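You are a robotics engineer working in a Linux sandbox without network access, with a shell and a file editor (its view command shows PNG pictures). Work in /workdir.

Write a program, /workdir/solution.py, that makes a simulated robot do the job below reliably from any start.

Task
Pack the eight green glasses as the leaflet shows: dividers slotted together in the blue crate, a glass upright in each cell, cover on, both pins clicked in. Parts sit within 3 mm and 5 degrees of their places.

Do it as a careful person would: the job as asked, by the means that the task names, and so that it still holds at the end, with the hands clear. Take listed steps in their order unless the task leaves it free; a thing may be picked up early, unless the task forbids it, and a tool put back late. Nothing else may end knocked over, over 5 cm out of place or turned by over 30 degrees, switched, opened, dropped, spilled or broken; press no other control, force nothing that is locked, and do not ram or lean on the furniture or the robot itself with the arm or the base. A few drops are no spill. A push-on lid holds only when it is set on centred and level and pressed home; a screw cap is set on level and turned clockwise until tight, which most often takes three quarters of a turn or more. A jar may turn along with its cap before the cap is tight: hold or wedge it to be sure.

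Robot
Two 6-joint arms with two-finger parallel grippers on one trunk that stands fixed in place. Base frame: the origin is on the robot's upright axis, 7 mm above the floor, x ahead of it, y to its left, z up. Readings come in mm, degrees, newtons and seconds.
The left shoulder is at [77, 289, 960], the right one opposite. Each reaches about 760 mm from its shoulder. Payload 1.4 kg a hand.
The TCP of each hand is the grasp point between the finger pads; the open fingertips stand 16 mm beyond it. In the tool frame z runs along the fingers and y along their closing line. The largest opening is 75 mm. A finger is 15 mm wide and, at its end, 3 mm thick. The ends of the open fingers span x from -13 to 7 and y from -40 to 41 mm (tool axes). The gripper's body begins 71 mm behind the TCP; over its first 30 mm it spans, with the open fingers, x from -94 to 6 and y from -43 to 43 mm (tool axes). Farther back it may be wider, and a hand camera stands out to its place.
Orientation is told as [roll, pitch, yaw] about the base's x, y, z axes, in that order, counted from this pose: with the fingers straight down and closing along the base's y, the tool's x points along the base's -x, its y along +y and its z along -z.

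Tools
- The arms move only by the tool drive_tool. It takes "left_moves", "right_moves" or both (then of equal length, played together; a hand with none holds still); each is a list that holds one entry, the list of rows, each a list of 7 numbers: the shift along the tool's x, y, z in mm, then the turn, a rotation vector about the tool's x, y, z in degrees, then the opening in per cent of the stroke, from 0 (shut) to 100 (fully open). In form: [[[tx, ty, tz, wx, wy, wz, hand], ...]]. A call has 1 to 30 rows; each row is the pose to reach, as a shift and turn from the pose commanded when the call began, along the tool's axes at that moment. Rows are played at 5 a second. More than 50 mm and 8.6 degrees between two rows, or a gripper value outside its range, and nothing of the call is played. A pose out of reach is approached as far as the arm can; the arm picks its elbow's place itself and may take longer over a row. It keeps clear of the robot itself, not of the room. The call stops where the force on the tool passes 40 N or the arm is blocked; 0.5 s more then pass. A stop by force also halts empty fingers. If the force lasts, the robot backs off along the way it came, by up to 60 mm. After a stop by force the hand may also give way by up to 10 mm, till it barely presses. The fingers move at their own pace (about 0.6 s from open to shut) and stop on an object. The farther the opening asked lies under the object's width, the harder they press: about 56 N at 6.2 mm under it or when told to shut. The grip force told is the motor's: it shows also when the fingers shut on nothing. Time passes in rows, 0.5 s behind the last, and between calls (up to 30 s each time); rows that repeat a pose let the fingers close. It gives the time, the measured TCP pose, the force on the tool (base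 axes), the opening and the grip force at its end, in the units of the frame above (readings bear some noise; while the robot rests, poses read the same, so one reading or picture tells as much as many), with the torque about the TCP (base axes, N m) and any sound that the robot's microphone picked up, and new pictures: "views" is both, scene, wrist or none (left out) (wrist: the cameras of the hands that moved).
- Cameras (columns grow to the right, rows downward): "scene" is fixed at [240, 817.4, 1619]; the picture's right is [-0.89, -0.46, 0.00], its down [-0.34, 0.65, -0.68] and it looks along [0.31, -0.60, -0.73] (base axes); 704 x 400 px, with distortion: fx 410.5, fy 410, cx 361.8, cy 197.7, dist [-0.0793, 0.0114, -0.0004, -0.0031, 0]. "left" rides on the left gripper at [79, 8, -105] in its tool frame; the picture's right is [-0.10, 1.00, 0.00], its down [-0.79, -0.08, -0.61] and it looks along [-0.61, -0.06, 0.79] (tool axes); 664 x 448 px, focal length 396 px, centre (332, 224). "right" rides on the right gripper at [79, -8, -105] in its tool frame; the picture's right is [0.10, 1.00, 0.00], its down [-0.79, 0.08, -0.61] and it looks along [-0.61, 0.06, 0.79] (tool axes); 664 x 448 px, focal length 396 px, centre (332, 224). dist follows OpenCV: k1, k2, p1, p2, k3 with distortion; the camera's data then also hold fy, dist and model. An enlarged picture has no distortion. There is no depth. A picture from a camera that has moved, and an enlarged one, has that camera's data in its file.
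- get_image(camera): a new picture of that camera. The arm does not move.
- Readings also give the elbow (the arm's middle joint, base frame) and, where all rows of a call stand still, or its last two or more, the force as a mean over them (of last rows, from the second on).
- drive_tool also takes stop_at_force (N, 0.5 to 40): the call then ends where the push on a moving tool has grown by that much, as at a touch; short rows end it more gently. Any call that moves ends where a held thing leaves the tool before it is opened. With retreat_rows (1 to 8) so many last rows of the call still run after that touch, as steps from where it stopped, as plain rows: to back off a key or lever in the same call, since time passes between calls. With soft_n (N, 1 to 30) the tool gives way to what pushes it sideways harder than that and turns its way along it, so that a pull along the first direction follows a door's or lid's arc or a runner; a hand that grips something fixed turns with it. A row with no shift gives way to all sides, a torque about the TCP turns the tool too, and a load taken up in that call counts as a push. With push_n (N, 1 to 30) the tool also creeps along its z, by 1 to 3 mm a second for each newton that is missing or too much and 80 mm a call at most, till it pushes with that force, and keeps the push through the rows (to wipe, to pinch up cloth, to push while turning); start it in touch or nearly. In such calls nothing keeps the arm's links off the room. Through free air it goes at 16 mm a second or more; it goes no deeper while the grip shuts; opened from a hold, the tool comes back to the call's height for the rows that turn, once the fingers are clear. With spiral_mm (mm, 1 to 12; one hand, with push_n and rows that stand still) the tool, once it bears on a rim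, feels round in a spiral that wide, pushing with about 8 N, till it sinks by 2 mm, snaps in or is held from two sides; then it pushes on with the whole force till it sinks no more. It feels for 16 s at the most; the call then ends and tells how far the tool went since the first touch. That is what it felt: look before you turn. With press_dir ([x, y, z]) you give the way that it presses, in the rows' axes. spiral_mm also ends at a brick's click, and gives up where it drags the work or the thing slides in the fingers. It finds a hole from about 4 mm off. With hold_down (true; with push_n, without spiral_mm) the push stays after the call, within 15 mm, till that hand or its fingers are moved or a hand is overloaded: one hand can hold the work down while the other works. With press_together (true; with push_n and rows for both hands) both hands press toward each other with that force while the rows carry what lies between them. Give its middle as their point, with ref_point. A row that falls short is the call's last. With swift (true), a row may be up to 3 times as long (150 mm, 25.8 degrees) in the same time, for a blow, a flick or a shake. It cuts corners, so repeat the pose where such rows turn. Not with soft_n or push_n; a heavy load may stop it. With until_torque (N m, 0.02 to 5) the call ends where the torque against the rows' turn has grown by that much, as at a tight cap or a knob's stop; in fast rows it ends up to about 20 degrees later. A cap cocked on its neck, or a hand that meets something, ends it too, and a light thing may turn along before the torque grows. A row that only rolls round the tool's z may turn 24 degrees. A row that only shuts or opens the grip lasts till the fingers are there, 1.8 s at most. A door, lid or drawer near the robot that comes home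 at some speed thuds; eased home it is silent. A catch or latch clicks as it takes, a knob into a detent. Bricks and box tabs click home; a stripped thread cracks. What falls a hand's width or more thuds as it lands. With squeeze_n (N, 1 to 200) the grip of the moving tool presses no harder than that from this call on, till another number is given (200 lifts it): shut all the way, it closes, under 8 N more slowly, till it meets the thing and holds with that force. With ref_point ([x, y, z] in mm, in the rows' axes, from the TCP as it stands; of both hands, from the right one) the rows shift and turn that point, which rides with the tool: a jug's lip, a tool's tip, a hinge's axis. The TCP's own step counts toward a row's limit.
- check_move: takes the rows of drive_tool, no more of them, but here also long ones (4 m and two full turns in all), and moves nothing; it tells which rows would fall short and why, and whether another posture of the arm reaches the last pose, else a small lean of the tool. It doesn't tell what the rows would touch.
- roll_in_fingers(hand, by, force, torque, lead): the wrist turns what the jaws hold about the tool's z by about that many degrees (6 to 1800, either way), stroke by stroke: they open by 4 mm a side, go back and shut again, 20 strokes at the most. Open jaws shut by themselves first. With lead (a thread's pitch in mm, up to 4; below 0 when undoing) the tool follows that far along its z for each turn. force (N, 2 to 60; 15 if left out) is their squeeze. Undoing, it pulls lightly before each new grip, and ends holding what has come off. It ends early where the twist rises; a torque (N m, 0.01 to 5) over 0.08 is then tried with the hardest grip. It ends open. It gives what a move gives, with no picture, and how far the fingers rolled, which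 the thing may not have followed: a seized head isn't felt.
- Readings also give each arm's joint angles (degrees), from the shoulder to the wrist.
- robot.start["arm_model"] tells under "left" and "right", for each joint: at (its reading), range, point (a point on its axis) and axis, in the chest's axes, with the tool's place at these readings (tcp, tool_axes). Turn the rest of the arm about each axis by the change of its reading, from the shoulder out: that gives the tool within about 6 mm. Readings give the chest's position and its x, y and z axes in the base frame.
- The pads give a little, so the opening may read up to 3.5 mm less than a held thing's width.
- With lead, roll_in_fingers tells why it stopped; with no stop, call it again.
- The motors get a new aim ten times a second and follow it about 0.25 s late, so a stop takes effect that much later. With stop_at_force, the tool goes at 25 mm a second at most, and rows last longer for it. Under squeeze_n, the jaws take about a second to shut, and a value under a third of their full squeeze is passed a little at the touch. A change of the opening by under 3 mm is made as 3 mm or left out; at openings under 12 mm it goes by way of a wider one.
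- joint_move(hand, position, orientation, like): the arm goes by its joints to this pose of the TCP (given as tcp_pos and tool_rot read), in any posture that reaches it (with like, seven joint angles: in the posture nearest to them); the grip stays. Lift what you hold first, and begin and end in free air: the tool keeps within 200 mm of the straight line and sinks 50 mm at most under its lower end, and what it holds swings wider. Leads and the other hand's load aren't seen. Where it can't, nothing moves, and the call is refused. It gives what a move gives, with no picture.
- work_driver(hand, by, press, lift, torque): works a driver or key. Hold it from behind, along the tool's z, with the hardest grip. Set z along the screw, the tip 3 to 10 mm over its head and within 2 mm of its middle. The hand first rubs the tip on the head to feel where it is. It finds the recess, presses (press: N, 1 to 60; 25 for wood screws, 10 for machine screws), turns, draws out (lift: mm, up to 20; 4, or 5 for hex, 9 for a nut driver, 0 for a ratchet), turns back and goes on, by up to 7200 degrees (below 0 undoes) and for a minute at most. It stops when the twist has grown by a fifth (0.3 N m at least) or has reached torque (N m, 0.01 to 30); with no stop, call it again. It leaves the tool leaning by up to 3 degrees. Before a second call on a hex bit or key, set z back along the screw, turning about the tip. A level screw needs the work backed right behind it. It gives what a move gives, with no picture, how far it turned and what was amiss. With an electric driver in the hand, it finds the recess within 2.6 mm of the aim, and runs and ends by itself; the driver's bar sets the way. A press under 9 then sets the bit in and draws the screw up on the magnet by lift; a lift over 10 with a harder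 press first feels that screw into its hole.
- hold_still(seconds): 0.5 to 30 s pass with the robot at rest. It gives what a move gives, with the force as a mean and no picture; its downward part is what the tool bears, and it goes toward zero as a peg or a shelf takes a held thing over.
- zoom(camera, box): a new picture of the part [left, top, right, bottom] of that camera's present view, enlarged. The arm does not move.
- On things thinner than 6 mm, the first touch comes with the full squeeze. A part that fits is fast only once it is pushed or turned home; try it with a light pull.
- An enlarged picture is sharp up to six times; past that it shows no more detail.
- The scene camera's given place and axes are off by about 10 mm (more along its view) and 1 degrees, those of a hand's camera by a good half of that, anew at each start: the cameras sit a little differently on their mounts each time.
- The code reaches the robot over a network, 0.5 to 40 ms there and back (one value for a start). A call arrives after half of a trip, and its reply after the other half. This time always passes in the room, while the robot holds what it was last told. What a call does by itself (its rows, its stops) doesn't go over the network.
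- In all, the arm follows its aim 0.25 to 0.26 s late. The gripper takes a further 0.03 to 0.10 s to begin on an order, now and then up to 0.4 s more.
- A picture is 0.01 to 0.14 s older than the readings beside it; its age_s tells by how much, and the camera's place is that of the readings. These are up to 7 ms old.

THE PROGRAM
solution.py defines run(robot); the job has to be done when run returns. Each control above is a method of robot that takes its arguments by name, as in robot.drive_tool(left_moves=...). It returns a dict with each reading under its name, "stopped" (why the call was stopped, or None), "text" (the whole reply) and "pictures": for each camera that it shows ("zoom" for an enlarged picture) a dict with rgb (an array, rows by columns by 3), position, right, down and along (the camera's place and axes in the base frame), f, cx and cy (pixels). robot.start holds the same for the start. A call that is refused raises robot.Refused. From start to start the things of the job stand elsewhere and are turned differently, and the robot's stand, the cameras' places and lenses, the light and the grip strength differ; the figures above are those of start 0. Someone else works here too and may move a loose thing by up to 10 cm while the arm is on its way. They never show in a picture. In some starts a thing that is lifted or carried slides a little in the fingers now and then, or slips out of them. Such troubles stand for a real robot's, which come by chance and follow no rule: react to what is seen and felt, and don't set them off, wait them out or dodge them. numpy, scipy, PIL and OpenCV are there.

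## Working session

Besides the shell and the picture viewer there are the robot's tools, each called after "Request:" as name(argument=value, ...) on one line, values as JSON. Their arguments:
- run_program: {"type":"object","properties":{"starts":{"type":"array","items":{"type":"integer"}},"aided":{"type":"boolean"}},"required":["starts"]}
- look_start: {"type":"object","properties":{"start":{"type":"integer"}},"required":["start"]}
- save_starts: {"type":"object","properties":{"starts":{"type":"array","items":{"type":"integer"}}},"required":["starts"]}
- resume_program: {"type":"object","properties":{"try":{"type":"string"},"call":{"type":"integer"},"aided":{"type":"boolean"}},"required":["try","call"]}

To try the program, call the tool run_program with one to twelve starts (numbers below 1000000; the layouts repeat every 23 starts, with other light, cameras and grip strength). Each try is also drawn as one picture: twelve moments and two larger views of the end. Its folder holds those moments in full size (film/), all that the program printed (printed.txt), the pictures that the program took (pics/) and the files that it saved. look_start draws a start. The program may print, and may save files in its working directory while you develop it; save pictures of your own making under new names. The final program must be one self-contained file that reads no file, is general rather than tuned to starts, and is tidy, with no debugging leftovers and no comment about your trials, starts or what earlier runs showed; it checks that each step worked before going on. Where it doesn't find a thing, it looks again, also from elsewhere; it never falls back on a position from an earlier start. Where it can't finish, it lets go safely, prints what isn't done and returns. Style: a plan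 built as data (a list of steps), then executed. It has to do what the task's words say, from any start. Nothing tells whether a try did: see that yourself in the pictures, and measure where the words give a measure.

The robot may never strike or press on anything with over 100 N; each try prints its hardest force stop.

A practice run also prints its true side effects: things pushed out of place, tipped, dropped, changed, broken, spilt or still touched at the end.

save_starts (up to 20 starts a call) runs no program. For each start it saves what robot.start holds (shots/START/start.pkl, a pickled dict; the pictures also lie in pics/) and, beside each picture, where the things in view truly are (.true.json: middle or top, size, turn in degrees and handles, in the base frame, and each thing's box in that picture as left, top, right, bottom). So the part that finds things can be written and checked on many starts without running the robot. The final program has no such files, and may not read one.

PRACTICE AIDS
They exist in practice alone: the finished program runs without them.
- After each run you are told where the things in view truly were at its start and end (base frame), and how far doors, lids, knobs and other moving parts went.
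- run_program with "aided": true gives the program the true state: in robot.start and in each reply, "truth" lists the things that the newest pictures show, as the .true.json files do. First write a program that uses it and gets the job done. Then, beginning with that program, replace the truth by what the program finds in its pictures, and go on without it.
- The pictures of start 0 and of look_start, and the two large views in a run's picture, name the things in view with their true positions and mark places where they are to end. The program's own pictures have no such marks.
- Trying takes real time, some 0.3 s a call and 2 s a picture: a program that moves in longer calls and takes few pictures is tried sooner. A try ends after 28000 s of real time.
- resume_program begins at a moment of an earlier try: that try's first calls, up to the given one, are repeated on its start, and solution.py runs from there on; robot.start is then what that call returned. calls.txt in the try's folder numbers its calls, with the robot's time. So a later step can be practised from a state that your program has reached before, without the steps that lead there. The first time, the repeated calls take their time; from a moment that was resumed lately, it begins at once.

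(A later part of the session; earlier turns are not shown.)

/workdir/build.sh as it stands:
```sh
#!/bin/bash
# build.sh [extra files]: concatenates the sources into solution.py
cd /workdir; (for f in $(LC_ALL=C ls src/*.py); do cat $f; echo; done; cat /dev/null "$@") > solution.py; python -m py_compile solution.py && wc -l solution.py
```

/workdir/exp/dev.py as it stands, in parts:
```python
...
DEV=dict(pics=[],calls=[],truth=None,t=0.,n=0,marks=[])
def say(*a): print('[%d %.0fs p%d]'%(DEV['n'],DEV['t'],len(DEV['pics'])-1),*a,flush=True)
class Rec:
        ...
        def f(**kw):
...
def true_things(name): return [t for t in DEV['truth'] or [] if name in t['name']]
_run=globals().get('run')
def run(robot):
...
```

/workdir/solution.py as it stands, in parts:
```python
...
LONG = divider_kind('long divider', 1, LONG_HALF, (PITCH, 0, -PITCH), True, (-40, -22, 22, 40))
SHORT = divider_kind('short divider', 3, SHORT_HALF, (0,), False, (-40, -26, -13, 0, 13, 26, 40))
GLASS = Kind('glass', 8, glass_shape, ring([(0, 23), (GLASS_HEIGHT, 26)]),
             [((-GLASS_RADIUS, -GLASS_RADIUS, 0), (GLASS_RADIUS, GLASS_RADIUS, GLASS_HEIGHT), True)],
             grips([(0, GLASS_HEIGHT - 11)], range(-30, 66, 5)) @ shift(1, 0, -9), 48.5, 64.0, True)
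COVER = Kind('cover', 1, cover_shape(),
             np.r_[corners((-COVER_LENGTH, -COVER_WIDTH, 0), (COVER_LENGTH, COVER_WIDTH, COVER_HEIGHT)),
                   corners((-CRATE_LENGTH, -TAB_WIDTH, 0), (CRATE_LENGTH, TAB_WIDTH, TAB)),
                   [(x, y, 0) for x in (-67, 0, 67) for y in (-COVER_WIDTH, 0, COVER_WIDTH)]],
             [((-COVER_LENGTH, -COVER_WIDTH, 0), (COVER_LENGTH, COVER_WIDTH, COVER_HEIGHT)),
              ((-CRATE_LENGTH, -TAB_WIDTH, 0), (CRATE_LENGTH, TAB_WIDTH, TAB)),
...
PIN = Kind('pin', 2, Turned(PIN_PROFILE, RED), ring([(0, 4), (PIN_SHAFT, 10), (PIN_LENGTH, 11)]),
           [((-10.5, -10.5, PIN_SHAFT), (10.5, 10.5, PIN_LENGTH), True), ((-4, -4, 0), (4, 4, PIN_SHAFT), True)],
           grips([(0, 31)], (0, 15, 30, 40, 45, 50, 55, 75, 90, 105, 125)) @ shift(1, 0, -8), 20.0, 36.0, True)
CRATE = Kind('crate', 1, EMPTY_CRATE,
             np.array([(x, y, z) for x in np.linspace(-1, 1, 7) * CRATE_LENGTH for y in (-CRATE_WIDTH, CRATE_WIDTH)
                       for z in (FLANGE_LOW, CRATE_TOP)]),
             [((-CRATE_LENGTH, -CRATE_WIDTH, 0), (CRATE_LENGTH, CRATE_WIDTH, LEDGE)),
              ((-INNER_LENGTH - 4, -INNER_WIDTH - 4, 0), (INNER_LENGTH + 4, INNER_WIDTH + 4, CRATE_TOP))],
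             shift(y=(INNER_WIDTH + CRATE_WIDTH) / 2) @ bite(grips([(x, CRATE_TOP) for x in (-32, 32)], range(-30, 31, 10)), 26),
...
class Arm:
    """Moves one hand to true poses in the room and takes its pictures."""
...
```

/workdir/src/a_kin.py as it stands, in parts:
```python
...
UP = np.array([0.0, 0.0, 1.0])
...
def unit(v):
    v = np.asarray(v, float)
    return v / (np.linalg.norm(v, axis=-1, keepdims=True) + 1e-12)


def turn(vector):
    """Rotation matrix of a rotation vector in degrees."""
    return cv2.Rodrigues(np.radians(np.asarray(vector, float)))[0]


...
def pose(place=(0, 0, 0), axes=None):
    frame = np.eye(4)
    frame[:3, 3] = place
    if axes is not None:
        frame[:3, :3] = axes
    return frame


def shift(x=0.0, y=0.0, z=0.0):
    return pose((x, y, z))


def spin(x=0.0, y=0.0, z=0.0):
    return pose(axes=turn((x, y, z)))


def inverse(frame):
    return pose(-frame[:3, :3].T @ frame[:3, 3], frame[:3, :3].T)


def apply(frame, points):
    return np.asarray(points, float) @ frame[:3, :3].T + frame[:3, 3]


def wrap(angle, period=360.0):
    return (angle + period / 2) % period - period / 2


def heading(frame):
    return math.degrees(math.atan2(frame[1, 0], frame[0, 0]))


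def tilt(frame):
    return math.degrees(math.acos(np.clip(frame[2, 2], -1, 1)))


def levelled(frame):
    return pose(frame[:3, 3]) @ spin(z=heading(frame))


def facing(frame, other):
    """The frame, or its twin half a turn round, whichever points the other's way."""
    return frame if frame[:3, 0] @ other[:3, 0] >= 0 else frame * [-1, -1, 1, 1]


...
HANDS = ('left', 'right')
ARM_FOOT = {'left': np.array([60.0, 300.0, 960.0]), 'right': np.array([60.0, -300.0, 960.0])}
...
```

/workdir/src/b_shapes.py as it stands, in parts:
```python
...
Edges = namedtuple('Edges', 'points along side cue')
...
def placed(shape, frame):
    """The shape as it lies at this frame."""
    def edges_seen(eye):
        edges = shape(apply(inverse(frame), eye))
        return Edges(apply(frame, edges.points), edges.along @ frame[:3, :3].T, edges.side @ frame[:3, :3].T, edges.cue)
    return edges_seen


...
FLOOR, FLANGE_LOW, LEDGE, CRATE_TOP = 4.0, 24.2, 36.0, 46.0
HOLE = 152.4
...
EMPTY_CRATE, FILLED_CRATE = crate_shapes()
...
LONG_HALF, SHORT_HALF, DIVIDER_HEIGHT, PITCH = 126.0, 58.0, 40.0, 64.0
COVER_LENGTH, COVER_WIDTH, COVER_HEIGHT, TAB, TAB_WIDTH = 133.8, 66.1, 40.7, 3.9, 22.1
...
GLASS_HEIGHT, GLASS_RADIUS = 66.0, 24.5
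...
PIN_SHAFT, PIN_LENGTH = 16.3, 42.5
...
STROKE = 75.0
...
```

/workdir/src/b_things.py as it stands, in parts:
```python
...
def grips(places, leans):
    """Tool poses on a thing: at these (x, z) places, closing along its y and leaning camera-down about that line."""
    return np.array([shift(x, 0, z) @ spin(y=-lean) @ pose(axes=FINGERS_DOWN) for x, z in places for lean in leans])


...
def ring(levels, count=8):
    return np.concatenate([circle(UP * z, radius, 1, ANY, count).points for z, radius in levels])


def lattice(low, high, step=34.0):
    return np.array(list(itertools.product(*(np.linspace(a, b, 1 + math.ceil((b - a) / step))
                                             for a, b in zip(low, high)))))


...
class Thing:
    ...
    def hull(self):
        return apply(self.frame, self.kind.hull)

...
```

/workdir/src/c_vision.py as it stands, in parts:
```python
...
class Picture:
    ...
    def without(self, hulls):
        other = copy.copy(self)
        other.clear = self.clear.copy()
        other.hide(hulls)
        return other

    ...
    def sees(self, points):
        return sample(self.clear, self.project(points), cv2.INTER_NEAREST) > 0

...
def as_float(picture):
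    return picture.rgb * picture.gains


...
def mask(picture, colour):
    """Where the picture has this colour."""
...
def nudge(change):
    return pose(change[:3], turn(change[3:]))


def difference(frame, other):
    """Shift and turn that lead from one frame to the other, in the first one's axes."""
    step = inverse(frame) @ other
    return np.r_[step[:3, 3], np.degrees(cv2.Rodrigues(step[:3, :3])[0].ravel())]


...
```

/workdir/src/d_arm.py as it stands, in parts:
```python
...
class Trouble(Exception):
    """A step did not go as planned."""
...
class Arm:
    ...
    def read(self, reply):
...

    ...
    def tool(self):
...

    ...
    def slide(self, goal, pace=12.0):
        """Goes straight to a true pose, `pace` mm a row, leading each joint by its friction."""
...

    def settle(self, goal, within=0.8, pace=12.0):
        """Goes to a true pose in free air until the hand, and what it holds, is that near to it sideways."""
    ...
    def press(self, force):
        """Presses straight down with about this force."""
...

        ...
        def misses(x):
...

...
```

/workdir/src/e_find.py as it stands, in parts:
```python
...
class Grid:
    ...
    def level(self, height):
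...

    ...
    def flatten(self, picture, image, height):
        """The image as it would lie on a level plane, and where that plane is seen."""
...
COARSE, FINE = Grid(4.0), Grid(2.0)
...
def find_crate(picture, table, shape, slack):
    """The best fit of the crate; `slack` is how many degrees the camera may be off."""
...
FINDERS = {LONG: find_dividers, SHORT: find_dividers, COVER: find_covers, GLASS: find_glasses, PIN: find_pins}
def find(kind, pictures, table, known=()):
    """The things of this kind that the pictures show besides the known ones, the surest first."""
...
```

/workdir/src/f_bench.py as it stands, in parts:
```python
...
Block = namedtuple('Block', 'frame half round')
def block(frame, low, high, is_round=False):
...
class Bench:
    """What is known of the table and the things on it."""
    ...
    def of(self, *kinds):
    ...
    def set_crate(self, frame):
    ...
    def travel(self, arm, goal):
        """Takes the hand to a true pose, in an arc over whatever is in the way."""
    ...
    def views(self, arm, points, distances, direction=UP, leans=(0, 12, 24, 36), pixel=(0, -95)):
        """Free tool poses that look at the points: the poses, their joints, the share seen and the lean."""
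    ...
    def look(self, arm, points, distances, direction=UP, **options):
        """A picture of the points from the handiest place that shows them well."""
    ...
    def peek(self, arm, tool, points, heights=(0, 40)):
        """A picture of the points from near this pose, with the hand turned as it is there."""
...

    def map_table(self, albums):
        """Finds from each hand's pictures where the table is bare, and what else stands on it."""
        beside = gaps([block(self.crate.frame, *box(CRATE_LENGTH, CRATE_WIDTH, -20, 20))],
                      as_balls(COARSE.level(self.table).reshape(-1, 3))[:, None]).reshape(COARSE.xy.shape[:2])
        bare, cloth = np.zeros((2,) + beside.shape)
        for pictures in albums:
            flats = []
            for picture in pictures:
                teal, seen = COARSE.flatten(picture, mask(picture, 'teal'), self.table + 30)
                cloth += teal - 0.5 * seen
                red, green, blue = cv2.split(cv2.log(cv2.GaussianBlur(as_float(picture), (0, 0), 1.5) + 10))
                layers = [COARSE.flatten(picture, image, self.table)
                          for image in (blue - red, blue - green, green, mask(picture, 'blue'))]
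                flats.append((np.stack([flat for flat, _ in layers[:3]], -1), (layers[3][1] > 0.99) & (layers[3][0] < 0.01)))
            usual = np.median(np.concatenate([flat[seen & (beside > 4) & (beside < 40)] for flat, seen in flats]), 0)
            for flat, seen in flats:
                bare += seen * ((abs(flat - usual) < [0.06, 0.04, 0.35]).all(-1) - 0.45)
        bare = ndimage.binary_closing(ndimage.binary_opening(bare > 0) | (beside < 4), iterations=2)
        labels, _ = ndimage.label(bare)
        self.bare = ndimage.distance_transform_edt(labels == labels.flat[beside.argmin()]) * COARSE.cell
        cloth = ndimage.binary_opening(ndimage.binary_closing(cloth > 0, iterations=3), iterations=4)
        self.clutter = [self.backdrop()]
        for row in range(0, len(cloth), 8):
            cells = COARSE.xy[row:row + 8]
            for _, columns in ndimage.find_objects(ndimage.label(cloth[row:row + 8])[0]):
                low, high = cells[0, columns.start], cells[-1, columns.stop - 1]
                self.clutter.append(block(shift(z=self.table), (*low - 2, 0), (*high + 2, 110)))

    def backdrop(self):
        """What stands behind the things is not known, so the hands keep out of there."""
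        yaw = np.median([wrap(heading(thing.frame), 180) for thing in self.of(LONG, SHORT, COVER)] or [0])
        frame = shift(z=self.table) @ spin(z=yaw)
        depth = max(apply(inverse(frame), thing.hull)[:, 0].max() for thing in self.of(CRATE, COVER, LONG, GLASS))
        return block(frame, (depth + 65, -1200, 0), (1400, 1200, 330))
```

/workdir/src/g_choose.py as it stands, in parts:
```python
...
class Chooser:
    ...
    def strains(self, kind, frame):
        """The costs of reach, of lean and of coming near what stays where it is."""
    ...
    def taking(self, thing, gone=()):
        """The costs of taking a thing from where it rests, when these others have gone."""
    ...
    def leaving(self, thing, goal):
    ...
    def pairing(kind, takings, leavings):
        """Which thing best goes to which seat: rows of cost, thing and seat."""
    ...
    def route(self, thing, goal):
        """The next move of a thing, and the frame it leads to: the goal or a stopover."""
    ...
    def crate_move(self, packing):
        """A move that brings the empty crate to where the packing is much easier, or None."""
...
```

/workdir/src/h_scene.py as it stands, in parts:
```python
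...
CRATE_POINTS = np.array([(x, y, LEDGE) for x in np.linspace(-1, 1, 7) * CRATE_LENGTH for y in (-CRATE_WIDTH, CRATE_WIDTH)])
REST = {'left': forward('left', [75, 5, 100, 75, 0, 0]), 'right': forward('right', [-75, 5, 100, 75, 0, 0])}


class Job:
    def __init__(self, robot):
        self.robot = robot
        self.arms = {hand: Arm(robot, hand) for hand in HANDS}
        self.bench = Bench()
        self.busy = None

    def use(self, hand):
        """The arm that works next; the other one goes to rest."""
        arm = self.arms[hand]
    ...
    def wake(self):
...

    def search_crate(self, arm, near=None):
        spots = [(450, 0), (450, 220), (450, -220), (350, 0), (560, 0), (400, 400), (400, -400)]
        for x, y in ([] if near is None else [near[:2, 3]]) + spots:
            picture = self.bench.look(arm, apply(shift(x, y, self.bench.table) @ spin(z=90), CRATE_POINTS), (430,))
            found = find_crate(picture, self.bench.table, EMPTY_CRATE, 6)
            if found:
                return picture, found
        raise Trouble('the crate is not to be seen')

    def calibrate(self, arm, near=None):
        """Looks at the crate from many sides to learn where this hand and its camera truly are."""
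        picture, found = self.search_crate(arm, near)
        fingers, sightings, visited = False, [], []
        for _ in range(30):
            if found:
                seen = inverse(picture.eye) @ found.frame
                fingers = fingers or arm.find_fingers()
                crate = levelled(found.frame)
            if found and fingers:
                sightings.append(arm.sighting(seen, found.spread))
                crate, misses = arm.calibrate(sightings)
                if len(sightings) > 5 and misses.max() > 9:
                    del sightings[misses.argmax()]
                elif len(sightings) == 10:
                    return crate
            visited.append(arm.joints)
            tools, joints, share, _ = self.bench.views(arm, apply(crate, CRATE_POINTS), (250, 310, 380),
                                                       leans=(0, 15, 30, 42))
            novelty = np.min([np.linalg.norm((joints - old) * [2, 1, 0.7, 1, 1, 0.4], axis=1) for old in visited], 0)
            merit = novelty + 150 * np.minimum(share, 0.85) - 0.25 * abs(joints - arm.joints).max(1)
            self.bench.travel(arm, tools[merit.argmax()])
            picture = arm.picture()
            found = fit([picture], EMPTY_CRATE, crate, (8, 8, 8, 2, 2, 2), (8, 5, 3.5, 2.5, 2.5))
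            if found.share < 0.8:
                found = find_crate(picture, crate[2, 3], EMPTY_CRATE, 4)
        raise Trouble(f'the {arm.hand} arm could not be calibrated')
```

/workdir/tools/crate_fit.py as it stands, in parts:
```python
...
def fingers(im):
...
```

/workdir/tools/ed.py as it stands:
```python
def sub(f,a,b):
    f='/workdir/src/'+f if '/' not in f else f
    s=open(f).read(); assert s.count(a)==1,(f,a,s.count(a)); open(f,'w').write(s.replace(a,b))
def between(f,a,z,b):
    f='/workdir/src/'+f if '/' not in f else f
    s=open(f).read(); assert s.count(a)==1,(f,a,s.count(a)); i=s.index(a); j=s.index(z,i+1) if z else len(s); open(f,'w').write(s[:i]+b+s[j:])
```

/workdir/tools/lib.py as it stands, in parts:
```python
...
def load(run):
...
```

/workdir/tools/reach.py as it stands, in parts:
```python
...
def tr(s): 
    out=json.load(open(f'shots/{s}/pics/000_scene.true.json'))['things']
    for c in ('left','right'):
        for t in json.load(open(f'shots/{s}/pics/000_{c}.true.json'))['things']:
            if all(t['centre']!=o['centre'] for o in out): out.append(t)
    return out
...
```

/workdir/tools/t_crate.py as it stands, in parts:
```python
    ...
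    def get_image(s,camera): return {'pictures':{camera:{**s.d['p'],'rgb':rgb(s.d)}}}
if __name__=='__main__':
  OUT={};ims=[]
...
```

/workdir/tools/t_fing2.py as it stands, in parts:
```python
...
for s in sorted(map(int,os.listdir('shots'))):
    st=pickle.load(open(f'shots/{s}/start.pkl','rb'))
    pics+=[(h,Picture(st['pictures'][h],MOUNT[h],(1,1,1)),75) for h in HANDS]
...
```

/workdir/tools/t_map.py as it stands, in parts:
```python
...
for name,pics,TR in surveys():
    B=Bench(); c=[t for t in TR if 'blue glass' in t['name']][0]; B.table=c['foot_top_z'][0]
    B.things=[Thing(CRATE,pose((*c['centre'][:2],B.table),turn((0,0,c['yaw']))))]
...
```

View /workdir/view/a.png

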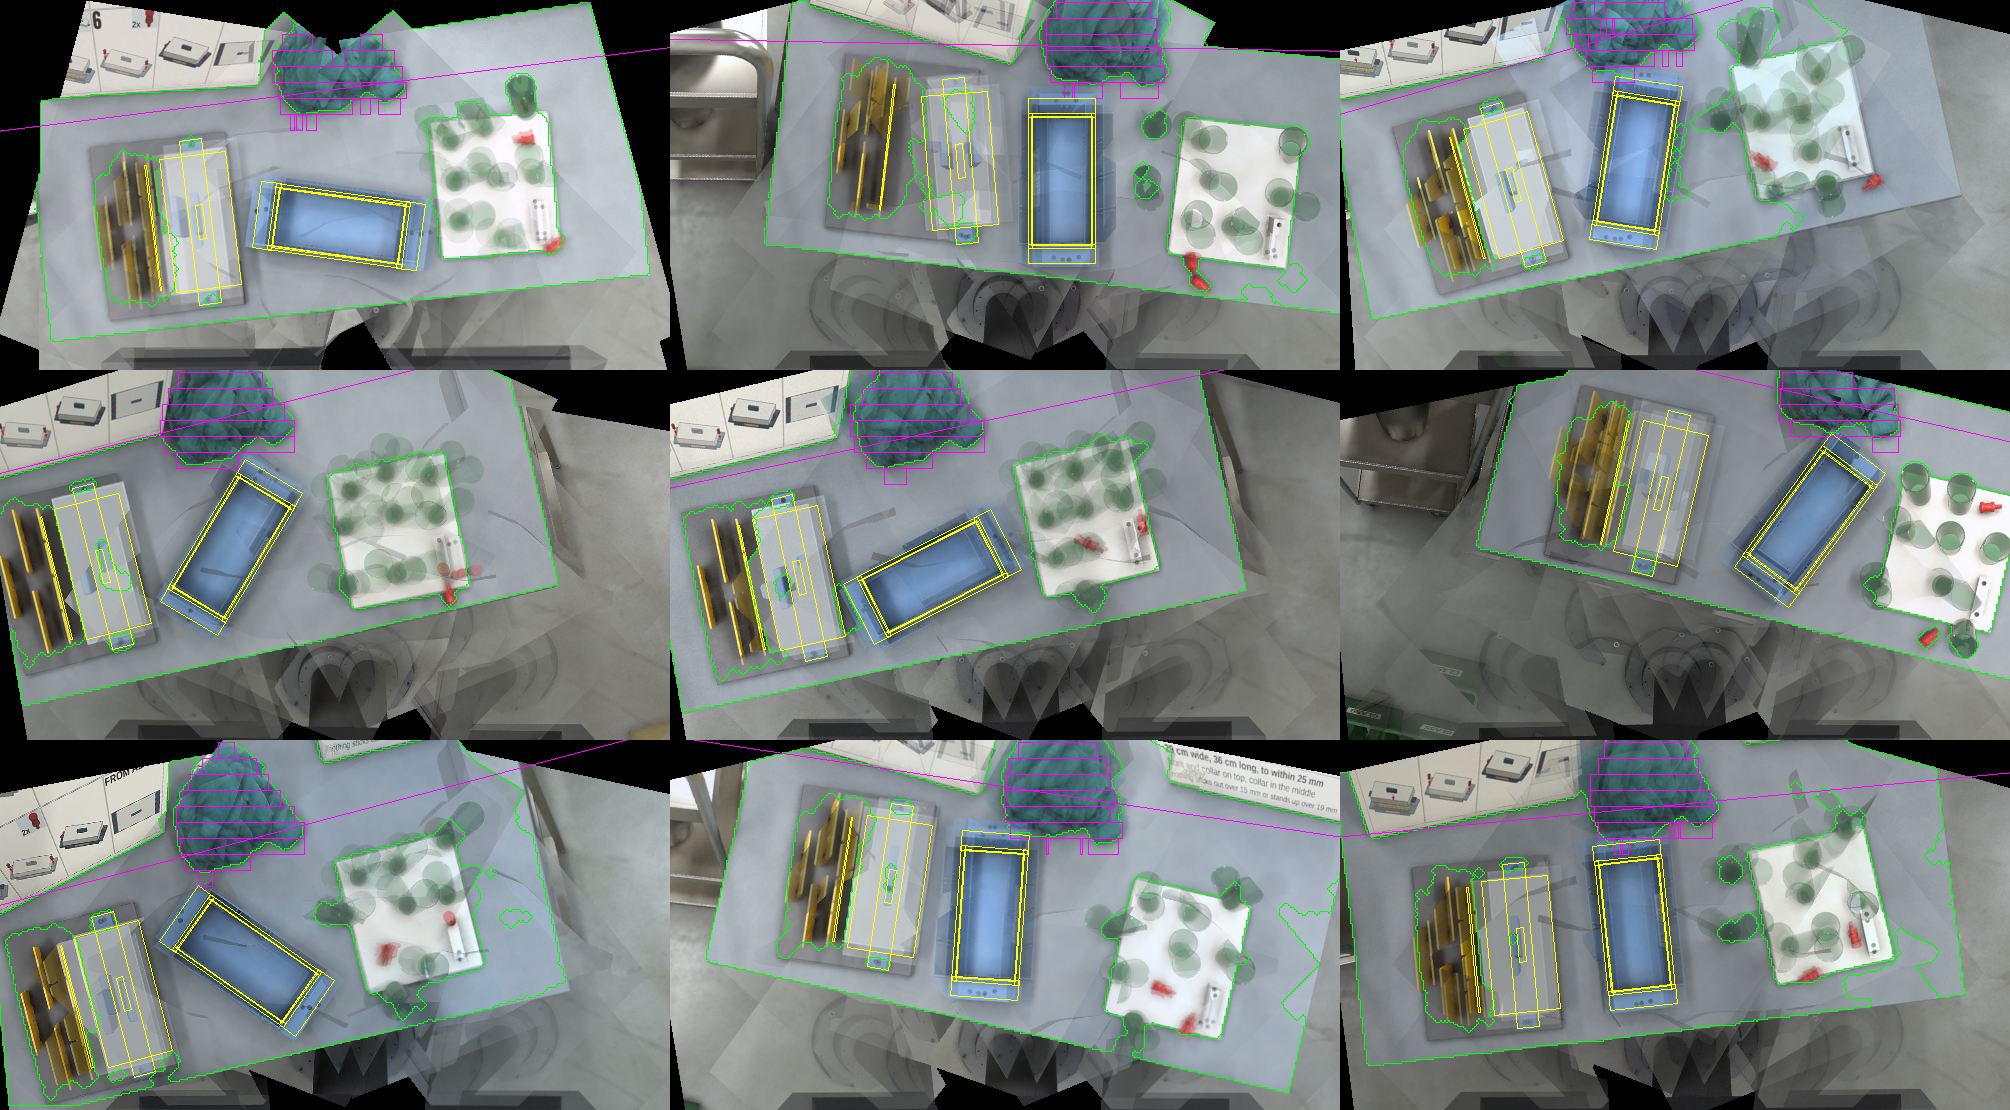

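```bash
cd /workdir && python - <<'E'
import sys; sys.path.insert(0,'tools')
from ed import *
between('f_bench.py','    def map_table','    def backdrop','''    def map_table(self, albums):
        """Finds from each hand's pictures where the table is bare, and where a cloth lies on it."""
        def beside(thing):
            return (abs(apply(inverse(thing.frame), COARSE.level(0))[..., :2]) - thing.kind.hull.max(0)[:2]).max(-1)

        around = beside(self.crate)
        bare, cloth = np.zeros((2,) + around.shape)
        for pictures in albums:
            flats = []
            for picture in pictures:
                teal, seen = COARSE.flatten(picture, mask(picture, 'teal'), self.table + 30)
                cloth += teal - 0.5 * seen
                red, green, blue = cv2.split(cv2.log(cv2.GaussianBlur(as_float(picture), (0, 0), 1.5) + 10))
                crate, seen = COARSE.flatten(picture, mask(picture, 'blue'), self.table)
                tints = [COARSE.flatten(picture, image, self.table)[0] for image in (blue - red, blue - green, -green)]
                flats.append((np.stack(tints, -1), (seen > 0.99) & (crate < 0.01)))
            usual = np.median(np.concatenate([flat[seen & (around > 4) & (around < 40)] for flat, seen in flats]), 0)
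            for flat, seen in flats:
                bare += seen * ((abs(flat - usual - [0.05, 0.03, 0.1]) < [0.1, 0.065, 0.4]).all(-1) - 0.45)
        bare = ndimage.binary_closing(ndimage.binary_opening(bare > 0) | (around < 4), iterations=2)
        for thing in self.of(COVER, LONG, SHORT):  # their board is nearly of the table's colour
            bare &= beside(thing) > (18 if thing.kind is COVER else 60)
        labels, _ = ndimage.label(bare)
        self.bare = ndimage.distance_transform_edt(labels == labels.flat[around.argmin()]) * COARSE.cell
        cloth = ndimage.binary_opening(ndimage.binary_closing(cloth > 0, iterations=3), iterations=4)
        self.clutter = [self.backdrop()]
        for heap, height in ((cloth, 60), (ndimage.binary_erosion(cloth, iterations=6), 125)):
            for row in range(0, len(heap), 7):
                for part in ndimage.find_objects(np.uint8(heap[row:row + 7])):
                    cells = COARSE.xy[row:row + 7][part]
                    self.clutter.append(block(shift(z=self.table), (*cells[0, 0] - 2, 0), (*cells[-1, -1] + 2, height)))

''')
sub('f_bench.py','apply(inverse(thing.frame), COARSE.level(0))','apply(inverse(levelled(thing.frame)), COARSE.level(0))')
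open('src/j_run.py','w').write('''
# ---------------------------------------------------------------- the plan

PACKING = [  # each kind of part and its seats in the crate's frame, in the leaflet's order
    (LONG, [shift(z=FLOOR)]),
    (SHORT, [shift(k * PITCH, 0, FLOOR) @ spin(z=90) for k in (-1, 0, 1)]),
    (GLASS, [shift(x, y, FLOOR) for x in (-96, -32, 32, 96) for y in (-30, 30)]),
    (COVER, [shift(z=LEDGE)]),
    (PIN, [shift(x, 0, LEDGE + TAB - PIN_SHAFT) for x in (-HOLE, HOLE)]),
]
''')
E
cat > tools/t_plan.py <<'E'
from lib import *
def tr(s): 
    out=json.load(open(f'shots/{s}/pics/000_scene.true.json'))['things']
    for c in ('left','right'):
        for t in json.load(open(f'shots/{s}/pics/000_{c}.true.json'))['things']:
            if all(t['centre']!=o['centre'] for o in out): out.append(t)
    return out
class Rb: pass
def bench(s):
    T=tr(s); B=Bench(); f=lambda n:[t for t in T if n in t['name']]; F=lambda t:pose((*t['centre'][:2],t['foot_top_z'][0]),turn((0,0,t['yaw'])))
    C=F(f('blue glass')[0]); L=F(f('long')[0]); B.table=C[2,3]
    B.things=[Thing(CRATE,C),Thing(LONG,L),Thing(COVER,L@shift(0,-96))]+[Thing(SHORT,L@shift(*o)) for o in ((75,42),(-75,42),(0,84))]
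    B.things+=[Thing(GLASS,pose(np.subtract(t['centre'],[0,0,33]))) for t in f('dessert')]
    B.things+=[Thing(PIN,pose((*t['centre'][:2],t['centre'][2]))@spin(z=t['yaw'])@spin(y=t['tilt'])@shift(z=-21)) for t in f('pin')]
    X=apply(inverse(L),COARSE.level(0)); x,y=X[...,0],X[...,1]
    G=apply(inverse(L),[t.middle for t in B.of(GLASS) if t.frame[2,3]>B.table+6]); gy=G[:,1].max()+35
    bare=(x>-215)&(x<230)&(y<200)&(y>-950)&~((abs(x)<184)&(y>-180))&~((x>-150)&(x<130)&(y<gy)&(y>gy-250))&~((x>185)&(abs(y+400)<120))
    B.bare=ndimage.distance_transform_edt(bare)*4; B.clutter=[B.backdrop(),block(L,(200,-520,0),(400,-280,110))]
    r=Rb(); r.start=pickle.load(open(f'shots/{s}/start.pkl','rb')); return B,Chooser(B,[Arm(r,h) for h in HANDS])
if __name__=='__main__':
  for s in map(int,sys.argv[1:]) if sys.argv[1:] else range(20):
    B,CH=bench(s); t=time.time(); out='%d'%s
    for _ in range(3):
        m=CH.crate_move(PACKING)
        if not m: break
        d=difference(B.crate.frame,facing(m[1],B.crate.frame)); out+=' CRATE %s %.0fmm %.0fdeg c%.1f'%('LR'[m[0].arm],np.linalg.norm(d[:3]),d[5],m[0].cost); B.set_crate(m[1])
    out+=' (%.1fs)'%(time.time()-t)
    for kind,seats in PACKING:
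        seats=list(seats); out+=' |'
        for it in range(14):
            if not seats: break
            loose=B.loose(kind)
            c,i,j=min(CH.pairing(kind,[CH.strains(kind,t.frame) for t in loose],[CH.strains(kind,B.crate.frame@s_) for s_ in seats]))
            th=loose[i]; goal=B.crate.frame@seats[j]
            try: mv,fr=CH.route(th,goal)
            except Trouble: out+=' FAIL(%.0f,%.0f)'%(CH.taking(th).min(),CH.leaving(th,goal).min()); mv=None; fr=goal
            if mv: out+=' %s%.0f/%.0f:%.0f'%('LR'[mv.arm],180-tilt(th.frame@kind.holds[mv.twin,mv.grip]),180-tilt(fr@kind.holds[mv.goal_twin,mv.grip]),mv.cost)+('' if fr is goal else '>')
            th.frame=fr
            if fr is goal: th.seat=seats.pop(j)
    print(out,'%.1fs'%(time.time()-t))
E
python tools/t_plan.py
```

```text
0 (6.0s) | L5/5:1 | L10/10:1 L10/10:1 L10/10:1 | R15/15:1 R15/15:1 R20/20:2 R25/25:2 R35/35:3 R40/40:4 L40/40:3 R50/50:5 | L10/10:1 | R37/50:6 R12/12:2> L32/55:9 7.3s
1 CRATE R 91mm 78deg c0.8 (6.4s) | L5/5:1 | L5/5:1 L10/10:1 L20/20:1 | R0/0:1 R10/10:1 R5/5:1 R15/15:1 R10/10:1 R15/15:1 R20/20:1 R20/20:1 | L15/15:1 | R12/55:5 R18/18:2> L32/55:7 8.3s
2 CRATE L 57mm 89deg c0.8 (11.0s) | L5/5:1 | L5/5:1 L5/5:1 L10/10:1 | R5/5:1 R0/0:1 R10/10:1 R15/15:1 R10/10:1 R15/15:1 R20/20:1 R30/30:2 | L5/5:0 | R3/3:2> L32/55:7 R3/3:1> R37/50:6 13.3s
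3 (4.8s) | L0/0:1 | L0/0:1 L5/5:1 L5/5:1 | R5/5:1 R0/0:1 R15/15:1 R10/10:1 R15/15:1 R15/15:1 R20/20:1 R25/25:2 | L5/5:0 | R3/3:1> R32/55:7 R18/18:2> L37/50:6 7.1s
4 (9.0s) | L0/0:1 | L0/0:1 L0/0:1 L5/5:1 | L10/10:1 L15/15:1 R20/20:1 R20/20:1 L25/25:1 R35/35:3 R35/35:3 L35/35:3 | L0/0:0 | R30/30:3 R3/3:1> L32/55:8 11.2s
5 CRATE L 64mm -55deg c0.7 (9.1s) | L5/5:1 | L0/0:1 L10/10:1 L0/0:1 | R0/0:1 R5/5:1 R5/5:1 R0/0:1 R10/10:1 R10/10:1 R10/10:1 R20/20:1 | L10/10:0 | R0/0:1 R0/0:1 10.9s
6 CRATE L 96mm -80deg c0.8 (8.8s) | L10/10:1 | L5/5:1 L15/15:1 L25/25:2 | R10/10:1 R0/0:1 R5/5:1 R10/10:1 R15/15:1 R15/15:1 R15/15:1 R25/25:1 | L10/10:1 | R27/60:10 R37/50:6 10.7s
7 CRATE L 69mm -90deg c0.8 (15.4s) | L0/0:1 | L0/0:1 L5/5:1 L5/5:1 | R5/5:1 R15/15:1 R15/15:1 R15/15:1 R15/15:1 R25/25:2 R25/25:2 R35/35:3 | L5/5:0 | R37/50:6 R3/3:1> L32/55:7 17.7s
8 (6.9s) | L0/0:1 | L0/0:1 L0/0:1 L5/5:1 | R15/15:1 L15/15:1 L20/20:1 R20/20:1 R25/25:1 L25/25:1 R30/30:2 R30/30:2 | L5/5:0 | R3/3:1> FAIL(1,2) R6/18:1> R27/60:8 9.8s
9 CRATE R 46mm 41deg c0.7 (12.1s) | L5/5:1 | L5/5:1 L10/10:1 L15/15:1 | R0/0:1 R5/5:1 R0/0:1 R0/0:1 R0/0:1 R10/10:1 R10/10:1 R10/10:1 | L15/15:1 | R3/3:1> L32/55:7 R38/38:5> R37/50:6 14.5s
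10 (1.3s) | L5/5:1 | L0/0:1 L5/5:1 L10/10:1 | R5/5:1 R10/10:1 R15/15:1 R10/10:1 R15/15:1 R20/20:1 R25/25:1 R25/25:2 | L10/10:1 | R0/0:1 R3/3:1> L37/50:6 3.3s
11 CRATE L 83mm -69deg c0.8 (10.5s) | L5/5:1 | L0/0:1 L10/10:1 L10/10:1 | R10/10:1 R15/15:1 R20/20:1 R25/25:2 R25/25:2 R35/35:2 R40/40:3 R55/55:5 | L5/5:0 | R32/55:7 FAIL(1,1) 12.1s
12 (4.9s) | L5/5:1 | L10/10:1 L10/10:1 L15/15:1 | R5/5:1 R15/15:1 R20/20:1 L20/20:1 R25/25:2 R25/25:2 R35/35:3 R35/35:3 | L15/15:1 | R0/0:1 R3/3:1> L37/50:6 6.6s
13 CRATE L 86mm -53deg c0.8 (10.7s) | L5/5:1 | L0/0:1 L10/10:1 L15/15:1 | L10/10:1 R20/20:1 L25/25:2 L25/25:2 R25/25:2 R35/35:2 R40/40:3 R40/40:3 | L5/5:0 | R0/0:2 L39/55:7 12.0s
14 (6.3s) | L0/0:1 | L0/0:1 L5/5:1 L10/10:1 | R25/25:1 L25/25:1 L25/25:1 R25/25:2 L35/35:3 R35/35:3 R35/35:3 R40/40:3 | L5/5:0 | L32/55:7 R32/55:8 7.5s
15 CRATE R 119mm -60deg c1.0 (4.7s) | L40/40:3 | L25/25:2 L40/40:4 FAIL(0,0) | R0/0:1 R0/0:1 R5/5:1 R10/10:1 R10/10:1 R15/15:1 R25/25:1 R25/25:2 | L45/45:3 | R32/55:9 R38/38:4> R37/50:6 6.6s
16 (8.3s) | L5/5:1 | L0/0:1 L5/5:1 L10/10:1 | L15/15:1 L15/15:1 L25/25:2 L30/30:2 R35/35:3 R40/40:3 R40/40:3 R35/35:3 | L5/5:0 | R50/50:9 FAIL(100,2) 9.8s
17 CRATE R 79mm -45deg c0.9 (8.0s) | L5/5:1 | L5/5:1 L10/10:1 L15/15:1 | R10/10:1 R5/5:1 R10/10:1 R15/15:1 R20/20:1 R25/25:2 R30/30:2 R35/35:3 | L10/10:1 | R32/55:7 R13/18:2> L37/50:6 9.7s
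18 CRATE L 66mm 85deg c0.8 (14.0s) | L0/0:1 | L0/0:1 L5/5:1 L10/10:1 | R15/15:1 L10/10:1 R20/20:1 R20/20:1 R25/25:2 R35/35:2 L45/45:4 R45/45:4 | L5/5:0 | R38/38:4> L37/50:8 R38/38:4> L37/50:6 16.3s
19 CRATE L 24mm -87deg c0.8 (11.7s) | L5/5:1 | L0/0:1 L10/10:1 L10/10:1 | R5/5:1 R10/10:1 R5/5:1 R15/15:1 R10/10:1 R20/20:1 R20/20:1 R25/25:2 | L5/5:0 | R32/55:7 R18/18:2> L32/55:7 13.9s
```

```bash
cd /workdir && python - <<'E'
import sys; sys.path.insert(0,'tools')
from ed import *
sub('h_scene.py','class Job:\n','class Scout:\n    """Keeps the bench up to date with the hands\' cameras."""\n\n')
sub('h_scene.py','''    def search_crate(self, arm, near=None):''','''    def search_crate(self, arm, near=None, shape=EMPTY_CRATE):''')
sub('h_scene.py','find_crate(picture, self.bench.table, EMPTY_CRATE, 6)','find_crate(picture, self.bench.table, shape, 6)')
sub('h_scene.py','''                    del sightings[misses.argmax()]
''','''                    del sightings[misses.argmax()]
                    refused += 1
                    if refused % 3 == 0:  # the crate has been moved meanwhile
                        sightings, crate = [], levelled(found.frame)
''')
sub('h_scene.py','fingers, sightings, visited = False, [], []','fingers, sightings, visited, refused = False, [], [], 0')
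open('src/h_scene.py','a').write('''    def get_ready(self):
        """Calibrates both arms and gives them one room, in which they see the crate at the same place."""
        self.wake()
        crates = {}
        for hand in HANDS:
            crates[hand] = self.calibrate(self.use(hand), crates.get('left'))
        for hand in HANDS * 2:
            now = facing(levelled(self.search_crate(self.use(hand), crates[hand])[1].frame), crates[hand])
            if np.hypot(*(apply(now, CRATE_POINTS) - apply(crates[hand], CRATE_POINTS)).T[:2]).max() < 6:
                break
            crates[hand] = now
        place = (crates['left'][:3, 3] + crates['right'][:3, 3]) / 2
        crate = pose(place, crates['left'][:3, :3]) @ spin(z=wrap(heading(crates['right']) - heading(crates['left']), 180) / 2)
        for hand, arm in self.arms.items():
            arm.room = facing(crate, crates[hand]) @ inverse(crates[hand])
        self.bench.table, self.bench.things = place[2], [Thing(CRATE, crate)]
        self.bench.unseen(place[0] + 40)

    def sweep(self, hand, height, spots):
        """Pictures of this hand's side of the bench; a spot is how far ahead, and how far beside the crate."""
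        arm = self.use(hand)
        arm.grip(0)
        for ahead, beside in spots:
            middle = (ahead, self.bench.crate.frame[1, 3] + beside * np.sign(ARM_FOOT[hand][1]), self.bench.table)
            points = lattice(*box(0.3 * height, 0.3 * height, 0, 0), 50) + middle
            if len(self.bench.views(arm, points, (height,), pixel=(0, -55))[0]):
                yield self.bench.look(arm, points, (height,), pixel=(0, -55))

    def survey(self):
        bench = self.bench
        albums = [list(self.sweep(hand, 440, SURVEY)) for hand in HANDS]
        for kind in FINDERS:
            bench.things += find(kind, albums[0] + albums[1], bench.table, bench.things)[:kind.count]
        for kind in (LONG, SHORT, COVER, GLASS):
            self.search(kind)
        bench.map_table(albums)

    def search(self, kind):
        """Looks all over the bench, from nearer and nearer, until no thing of this kind is missing."""
        bench = self.bench
        if len(bench.of(kind)) < kind.count:
            for height, hand in itertools.product((380, 290), HANDS[::-1] if kind.round else HANDS):
                spots = [(ahead, beside + height - 380) for beside in range(0, 700, 170)
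                         for ahead in (260, 440, 620)[::1 if beside % 340 else -1]]
                for picture in self.sweep(hand, height, spots):
                    self.review(picture, kind)
                    if len(bench.of(kind)) == kind.count:
                        return

    def review(self, picture, kind, doubted=None):
        """Updates the loose things of a kind from a picture; the doubted one is forgotten unless it shows."""
        bench, unseen, new = self.bench, self.bench.loose(kind), []
        for found in find(kind, [picture], bench.table, [thing for thing in bench.things if thing not in unseen]):
            same = [thing for thing in unseen if np.linalg.norm(thing.middle - found.middle) < 24]
            if not same:
                new.append(found)
                continue
            unseen.remove(same[0])
            if same[0] is doubted or picture.sees(found.hull).all():
                same[0].frame = found.frame
        gone = [thing for thing in unseen if thing is not doubted and picture.sees(thing.hull).all()][:len(new)]
        bench.things = [thing for thing in bench.things if thing not in gone and not (thing is doubted and thing in unseen)]
        bench.things += new[:kind.count - len(bench.of(kind))]

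    def inspect(self, arm, thing):
        """Looks closely at a loose thing; tells whether it is still there."""
        arm.opening = STROKE
        distance = 190 + 0.4 * np.ptp(thing.kind.hull[:, 0])
        self.review(self.bench.look(arm, thing.hull, (distance, distance + 50)), thing.kind, thing)
        return thing in self.bench.things

    def see_crate(self, arm, picture, slack):
        """Updates the crate's pose from a picture; tells whether it is within `slack` mm of where it was."""
        crate = self.bench.crate
        hulls = [apply(thing.frame, GLASS_TOP) for thing in self.bench.packed if thing.kind is GLASS]
        hulls += [apply(arm.tool @ arm.hold, arm.held.kind.hull)] if arm.held else []
        found = refit(picture.without(hulls), crate.shape, crate.frame, slack, np.array([1, 1, 1, 0.2, 0.2, 0.3]) * slack / 2)
        if found.share < 0.6 or found.count < 25:
            return False
        self.bench.set_crate(found.frame)
        return True

    def locate_crate(self, arm):
        crate = self.bench.crate
        picture = self.bench.look(arm, apply(crate.frame, CRATE_POINTS), (290, 350))
        if not self.see_crate(arm, picture, 10):
            self.bench.set_crate(self.search_crate(arm, crate.frame, crate.shape)[1].frame)
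''')
sub('h_scene.py','REST = {','''GLASS_TOP = ring([(CRATE_TOP - FLOOR, GLASS_RADIUS), (GLASS_HEIGHT, GLASS_RADIUS)], 16)
SURVEY = [(340, 0), (560, 0), (560, 220), (340, 220), (320, 440), (540, 440)]
REST = {''')
open('src/i_hands.py','w').write('''
# ---------------------------------------------------------------- handling

def raised(tool, height):
    return shift(z=height) @ tool


def backed_off(tool, distance):
    """The pose from which open fingers go straight down over what they are to grip."""
    return pose(distance * unit(UP - tool[2, 1] * tool[:3, 1])) @ tool


class Packer(Scout):
    def __init__(self, robot):
        super().__init__(robot)
        self.chooser = Chooser(self.bench, list(self.arms.values()))

    def see_thing(self, arm, picture, thing, slack):
        kind = thing.kind
        if kind is CRATE or thing.seat is not None:
            return self.see_crate(arm, picture, slack)
        centre = pose(kind.middle)
        turns = [1.2, 1.2, 0.01] if kind.round else [0.2, 0.1, 0.4]
        found = refit(picture, placed(thing.shape, inverse(centre)), thing.frame @ centre, slack,
                      np.array([1, 1, 1, *turns]) * slack / 2)
        if found.share < 0.55 or found.count < 20:
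            return False
        thing.frame = found.frame @ inverse(centre)
        return True

    def see_held(self, arm, picture):
        """Measures how the thing sits in the fingers."""
        found = refit(picture, placed(arm.held.shape, arm.hold), arm.tool, 2.5, (1.5, 0.6, 1.5, 1.2, 2, 1.5))
        if found.share < 0.5 or found.count < 12:
            raise Trouble(f'the {arm.held.kind.name} is not in the hand as it should be')
        arm.hold = inverse(arm.tool) @ found.frame @ arm.hold

    def take(self, arm, thing, move):
        kind = thing.kind
        hold, grip = kind.holds[move.twin, move.grip], kind.grips[move.grip]
        arm.opening = STROKE
        self.bench.travel(arm, backed_off(thing.frame @ hold, max(kind.lift, 50)))
        if not self.see_thing(arm, arm.picture(), thing, 6):
            raise Trouble(f'the {kind.name} is not where it was')
        arm.opening = kind.width + TAKING_SPARE
        arm.settle(backed_off(thing.frame @ hold, 27), 2.5)
        arm.slide(thing.frame @ hold, 9)
        self.see_thing(arm, arm.picture(), thing, 2.5)
        arm.settle(thing.frame @ hold, 1.2)
        before = arm.tool
        arm.grip(0)
        if abs(arm.width - kind.width + 1) > 4:
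            raise Trouble(f'the fingers missed the {kind.name}')
        slip = difference(inverse(grip), inverse(before) @ thing.frame @ kind.twins[move.twin])
        arm.held, arm.hold, thing.seat = thing, inverse(grip) @ nudge(slip * [1, 0, 1, 0, 1, 0]), None
        arm.slide(raised(arm.tool, kind.lift), 16)
        self.see_held(arm, arm.picture())

    def let_go(self, arm):
        thing = arm.held
        thing.frame, arm.held = arm.tool @ arm.hold, None
        arm.slide(arm.tool)
        arm.grip(thing.kind.width + LEAVING_SPARE)
        arm.slide(backed_off(arm.tool, 50), 16)

    def set_down(self, arm, frame):
        kind = arm.held.kind
        self.bench.travel(arm, raised(frame @ inverse(arm.hold), kind.lift))
        self.see_held(arm, arm.picture())
        arm.slide(raised(frame @ inverse(arm.hold), 10), 16)
        arm.slide(raised(frame @ inverse(arm.hold), -6), 5)
        self.let_go(arm)

    def insert(self, arm, seat):
        thing, kind, crate = arm.held, arm.held.kind, self.bench.crate

        def over(height):
            return crate.frame @ shift(z=height) @ seat @ inverse(arm.hold)

        def height():
            return apply(inverse(crate.frame @ seat) @ arm.tool @ arm.hold, (0, 0, 0))[2]

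        picture = self.bench.peek(arm, over(kind.lift), apply(crate.frame, CRATE_POINTS))
        self.see_held(arm, picture)
        if not self.see_crate(arm, picture, 7):
            raise Trouble('the crate is not where it was')
        self.bench.travel(arm, over(kind.lift))
        for attempt in range(5):
            if not attempt:
                arm.settle(over(kind.lift - 10), 2.5)
            arm.slide(over(kind.entry + 6))
            picture = arm.picture()
            self.see_held(arm, picture)
            self.see_crate(arm, picture, 2)
            arm.settle(over(kind.entry + 4))
            arm.slide(over(max(kind.entry - 14, -3)), 6)
            say('entered', height())
            if height() < kind.entry - 7:
                arm.slide(over(-3), 10)
                say('down', height())
                break
        else:
            raise Trouble(f'the {kind.name} does not go into its seat')
        for force in (5, 12, 20, 28):
            if height() < 1.5 and force > 5:
                break
            arm.press(force)
            say('pressed', force, height())
        self.let_go(arm)
        thing.seat = seat
        crate.shape = FILLED_CRATE
        self.bench.set_crate(crate.frame)
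        arm.grip(STROKE)
        arm.picture()

    def carry(self, kind, seats):
        """Brings one loose thing of this kind into one of these seats, or nearer to it."""
        bench, chooser = self.bench, self.chooser
        self.search(kind)
        things = bench.loose(kind)
        if not things:
            raise Trouble(f'no {kind.name} is to be seen')
        takings = [chooser.strains(kind, thing.frame) for thing in things]
        leavings = [chooser.strains(kind, bench.crate.frame @ seat) for seat in seats]
        _, which, where = min((cost + chooser.taking(things[which]).min(), which, where)
                              for cost, which, where in sorted(chooser.pairing(kind, takings, leavings))[:4])
        thing, goal = things[which], bench.crate.frame @ seats[where]
        if self.inspect(self.use(HANDS[chooser.move(3 * takings[which], leavings[where]).arm]), thing):
            move, frame = chooser.route(thing, goal)
            arm = self.use(HANDS[move.arm])
            self.take(arm, thing, move)
            if frame is goal:
                self.insert(arm, seats[where] @ kind.twins[move.goal_twin])
            else:
                self.set_down(arm, frame @ kind.twins[move.goal_twin])

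    def fill(self, kind, seats):
        for _ in range(2 * len(seats) + 6):
            vacant = [seat for seat in seats if not any(np.allclose(thing.seat[:3, 3], seat[:3, 3])
                                                        for thing in self.bench.packed if thing.kind is kind)]
            if not vacant:
                return
            self.carry(kind, vacant)
        raise Trouble('too many tries')

    def place_crate(self, packing):
        for _ in range(3):
            better = self.chooser.crate_move(packing)
            if not better:
                return
            move, frame = better
            arm = self.use(HANDS[move.arm])
            self.take(arm, self.bench.crate, move)
            self.set_down(arm, frame @ CRATE.twins[move.goal_twin])
            self.locate_crate(arm)
''')
open('src/j_run.py','a').write('''PLAN = [
    ('calibrate the arms', Packer.get_ready, ()),
    ('find the parts', Packer.survey, ()),
    ('bring the crate within reach', Packer.place_crate, (PACKING,)),
    *((f'put each {kind.name} in its place', Packer.fill, (kind, seats)) for kind, seats in PACKING),
]


def run(robot):
    packer = Packer(robot)
    for name, action, arguments in PLAN:
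        action(packer, *arguments)
''')
s=open('exp/dev.py').read()
s=s.replace("_run=globals().get('run')",'''NAMES={LONG:'long div',SHORT:'short div',COVER:'cover',GLASS:'dessert',PIN:'pin',CRATE:'blue glass'}
def true_in_crate(kind,near):
    c=true_things('blue glass'); T=true_things(NAMES[kind])
    if not c or not T: return None
    C=facing(pose((*c[0]['centre'][:2],c[0]['foot_top_z'][0]),turn((0,0,c[0]['yaw']))),JOB.bench.crate.frame)
    return min((np.r_[apply(inverse(C),(*t['centre'][:2],t['foot_top_z'][0]))-near,t['tilt']] for t in T),key=lambda d:np.linalg.norm(d[:3]))
_refit=refit
def refit(picture,shape,guess,slack,freedom,start=None):
    f=_refit(picture,shape,guess,slack,freedom,start); who=sys._getframe(1).f_code.co_name
    say('  fit',who,'%.2f'%f.share,f.count,difference(guess,f.frame))
    e=shape(apply(inverse(f.frame),picture.eye[:3,3])); DEV.setdefault('fits',[]).append((getattr(picture,'k',None),who,Edges(*(np.float32(c) if c.ndim>1 else c for c in e))._asdict(),f.frame,guess)); return f
def traced(cls,name,before=None,after=None):
    old=getattr(cls,name)
    def new(self,*a,**k):
        if before: say(name.upper(),*before(self,*a,**k))
        r=old(self,*a,**k)
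        if after: say(name,'->',*after(self,r,*a,**k))
        return r
    setattr(cls,name,new)
def snapshot():
    B=JOB.bench; K=lambda t:B.things.index(t) if t in B.things else None
    DEV.setdefault('states',{})[DEV['n']]=pickle.dumps(dict(things=[(t.kind.name,{k:v for k,v in vars(t).items() if k not in('kind','shape')}) for t in B.things],bench={k:([tuple(b) for b in v] if k=='clutter' else v) for k,v in vars(B).items() if k not in('things','bare')},
        arms={h:({k:v for k,v in vars(a).items() if k not in('robot','held')},K(a.held)) for h,a in JOB.arms.items()},busy=JOB.busy and JOB.busy.hand)); DEV['bare']=np.float32(B.bare); return 'call %d cpu %.0f'%(DEV['n'],time.process_time())
def restore(J,D,n):
    S=pickle.loads(D['states'][n]); B=J.bench; vars(B).update(S['bench']); B.clutter=[Block(*b) for b in B.clutter]; B.bare=D['bare']; B.things=[]
    for name,v in S['things']: t=Thing([k for k in NAMES if k.name==name][0],v['frame']); vars(t).update(v); B.things.append(t)
    for h,(v,k) in S['arms'].items(): vars(J.arms[h]).update(v); J.arms[h].held=None if k is None else B.things[k]
    J.busy=S['busy'] and J.arms[S['busy']]
_init=Packer.__init__
def _newinit(self,robot):
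    global JOB
    JOB=self
    if 'RESUME' in globals():
        run_,n=RESUME; robot.start={**pickle.load(open('/workdir/shots/0/start.pkl','rb'))}; _init(self,robot); restore(self,pickle.load(open('/workdir/runs/%s/dev.pkl'%run_,'rb')),n); DEV['n']=n; del PLAN[:3 if self.bench.packed else 2]
    else: _init(self,robot)
Packer.__init__=_newinit
traced(Packer,'carry',lambda s,k,seats:(k.name,len(seats),snapshot()))
traced(Chooser,'crate_move',lambda s,p:(snapshot(),[(k.name[:5],len(s.bench.of(k))) for k in FINDERS]),lambda s,r,p:(r and (r[0],difference(s.bench.crate.frame,facing(r[1],s.bench.crate.frame))),))
traced(Packer,'take',lambda s,a,t,m:(a.hand,t.kind.name,t.middle,'tilt %.0f lean %.0f cost %.1f grip'%(tilt(t.frame),180-tilt(t.frame@t.kind.holds[m.twin,m.grip]),m.cost),m.grip),lambda s,r,a,t,m:('width',a.width,'lag',a.lag))
traced(Packer,'insert',None,lambda s,r,a,seat:('TRUE',[true_in_crate(k,seat[:3,3]) for k,ss in PACKING if any(np.allclose(x[:3,3],seat[:3,3]) for x in ss)]))
traced(Packer,'set_down',lambda s,a,f:(f[:3,3],))
_run=globals().get('run')''')
open('exp/dev.py','w').write(s)
E
./build.sh exp/dev.py
```

```text
1808 solution.py
```

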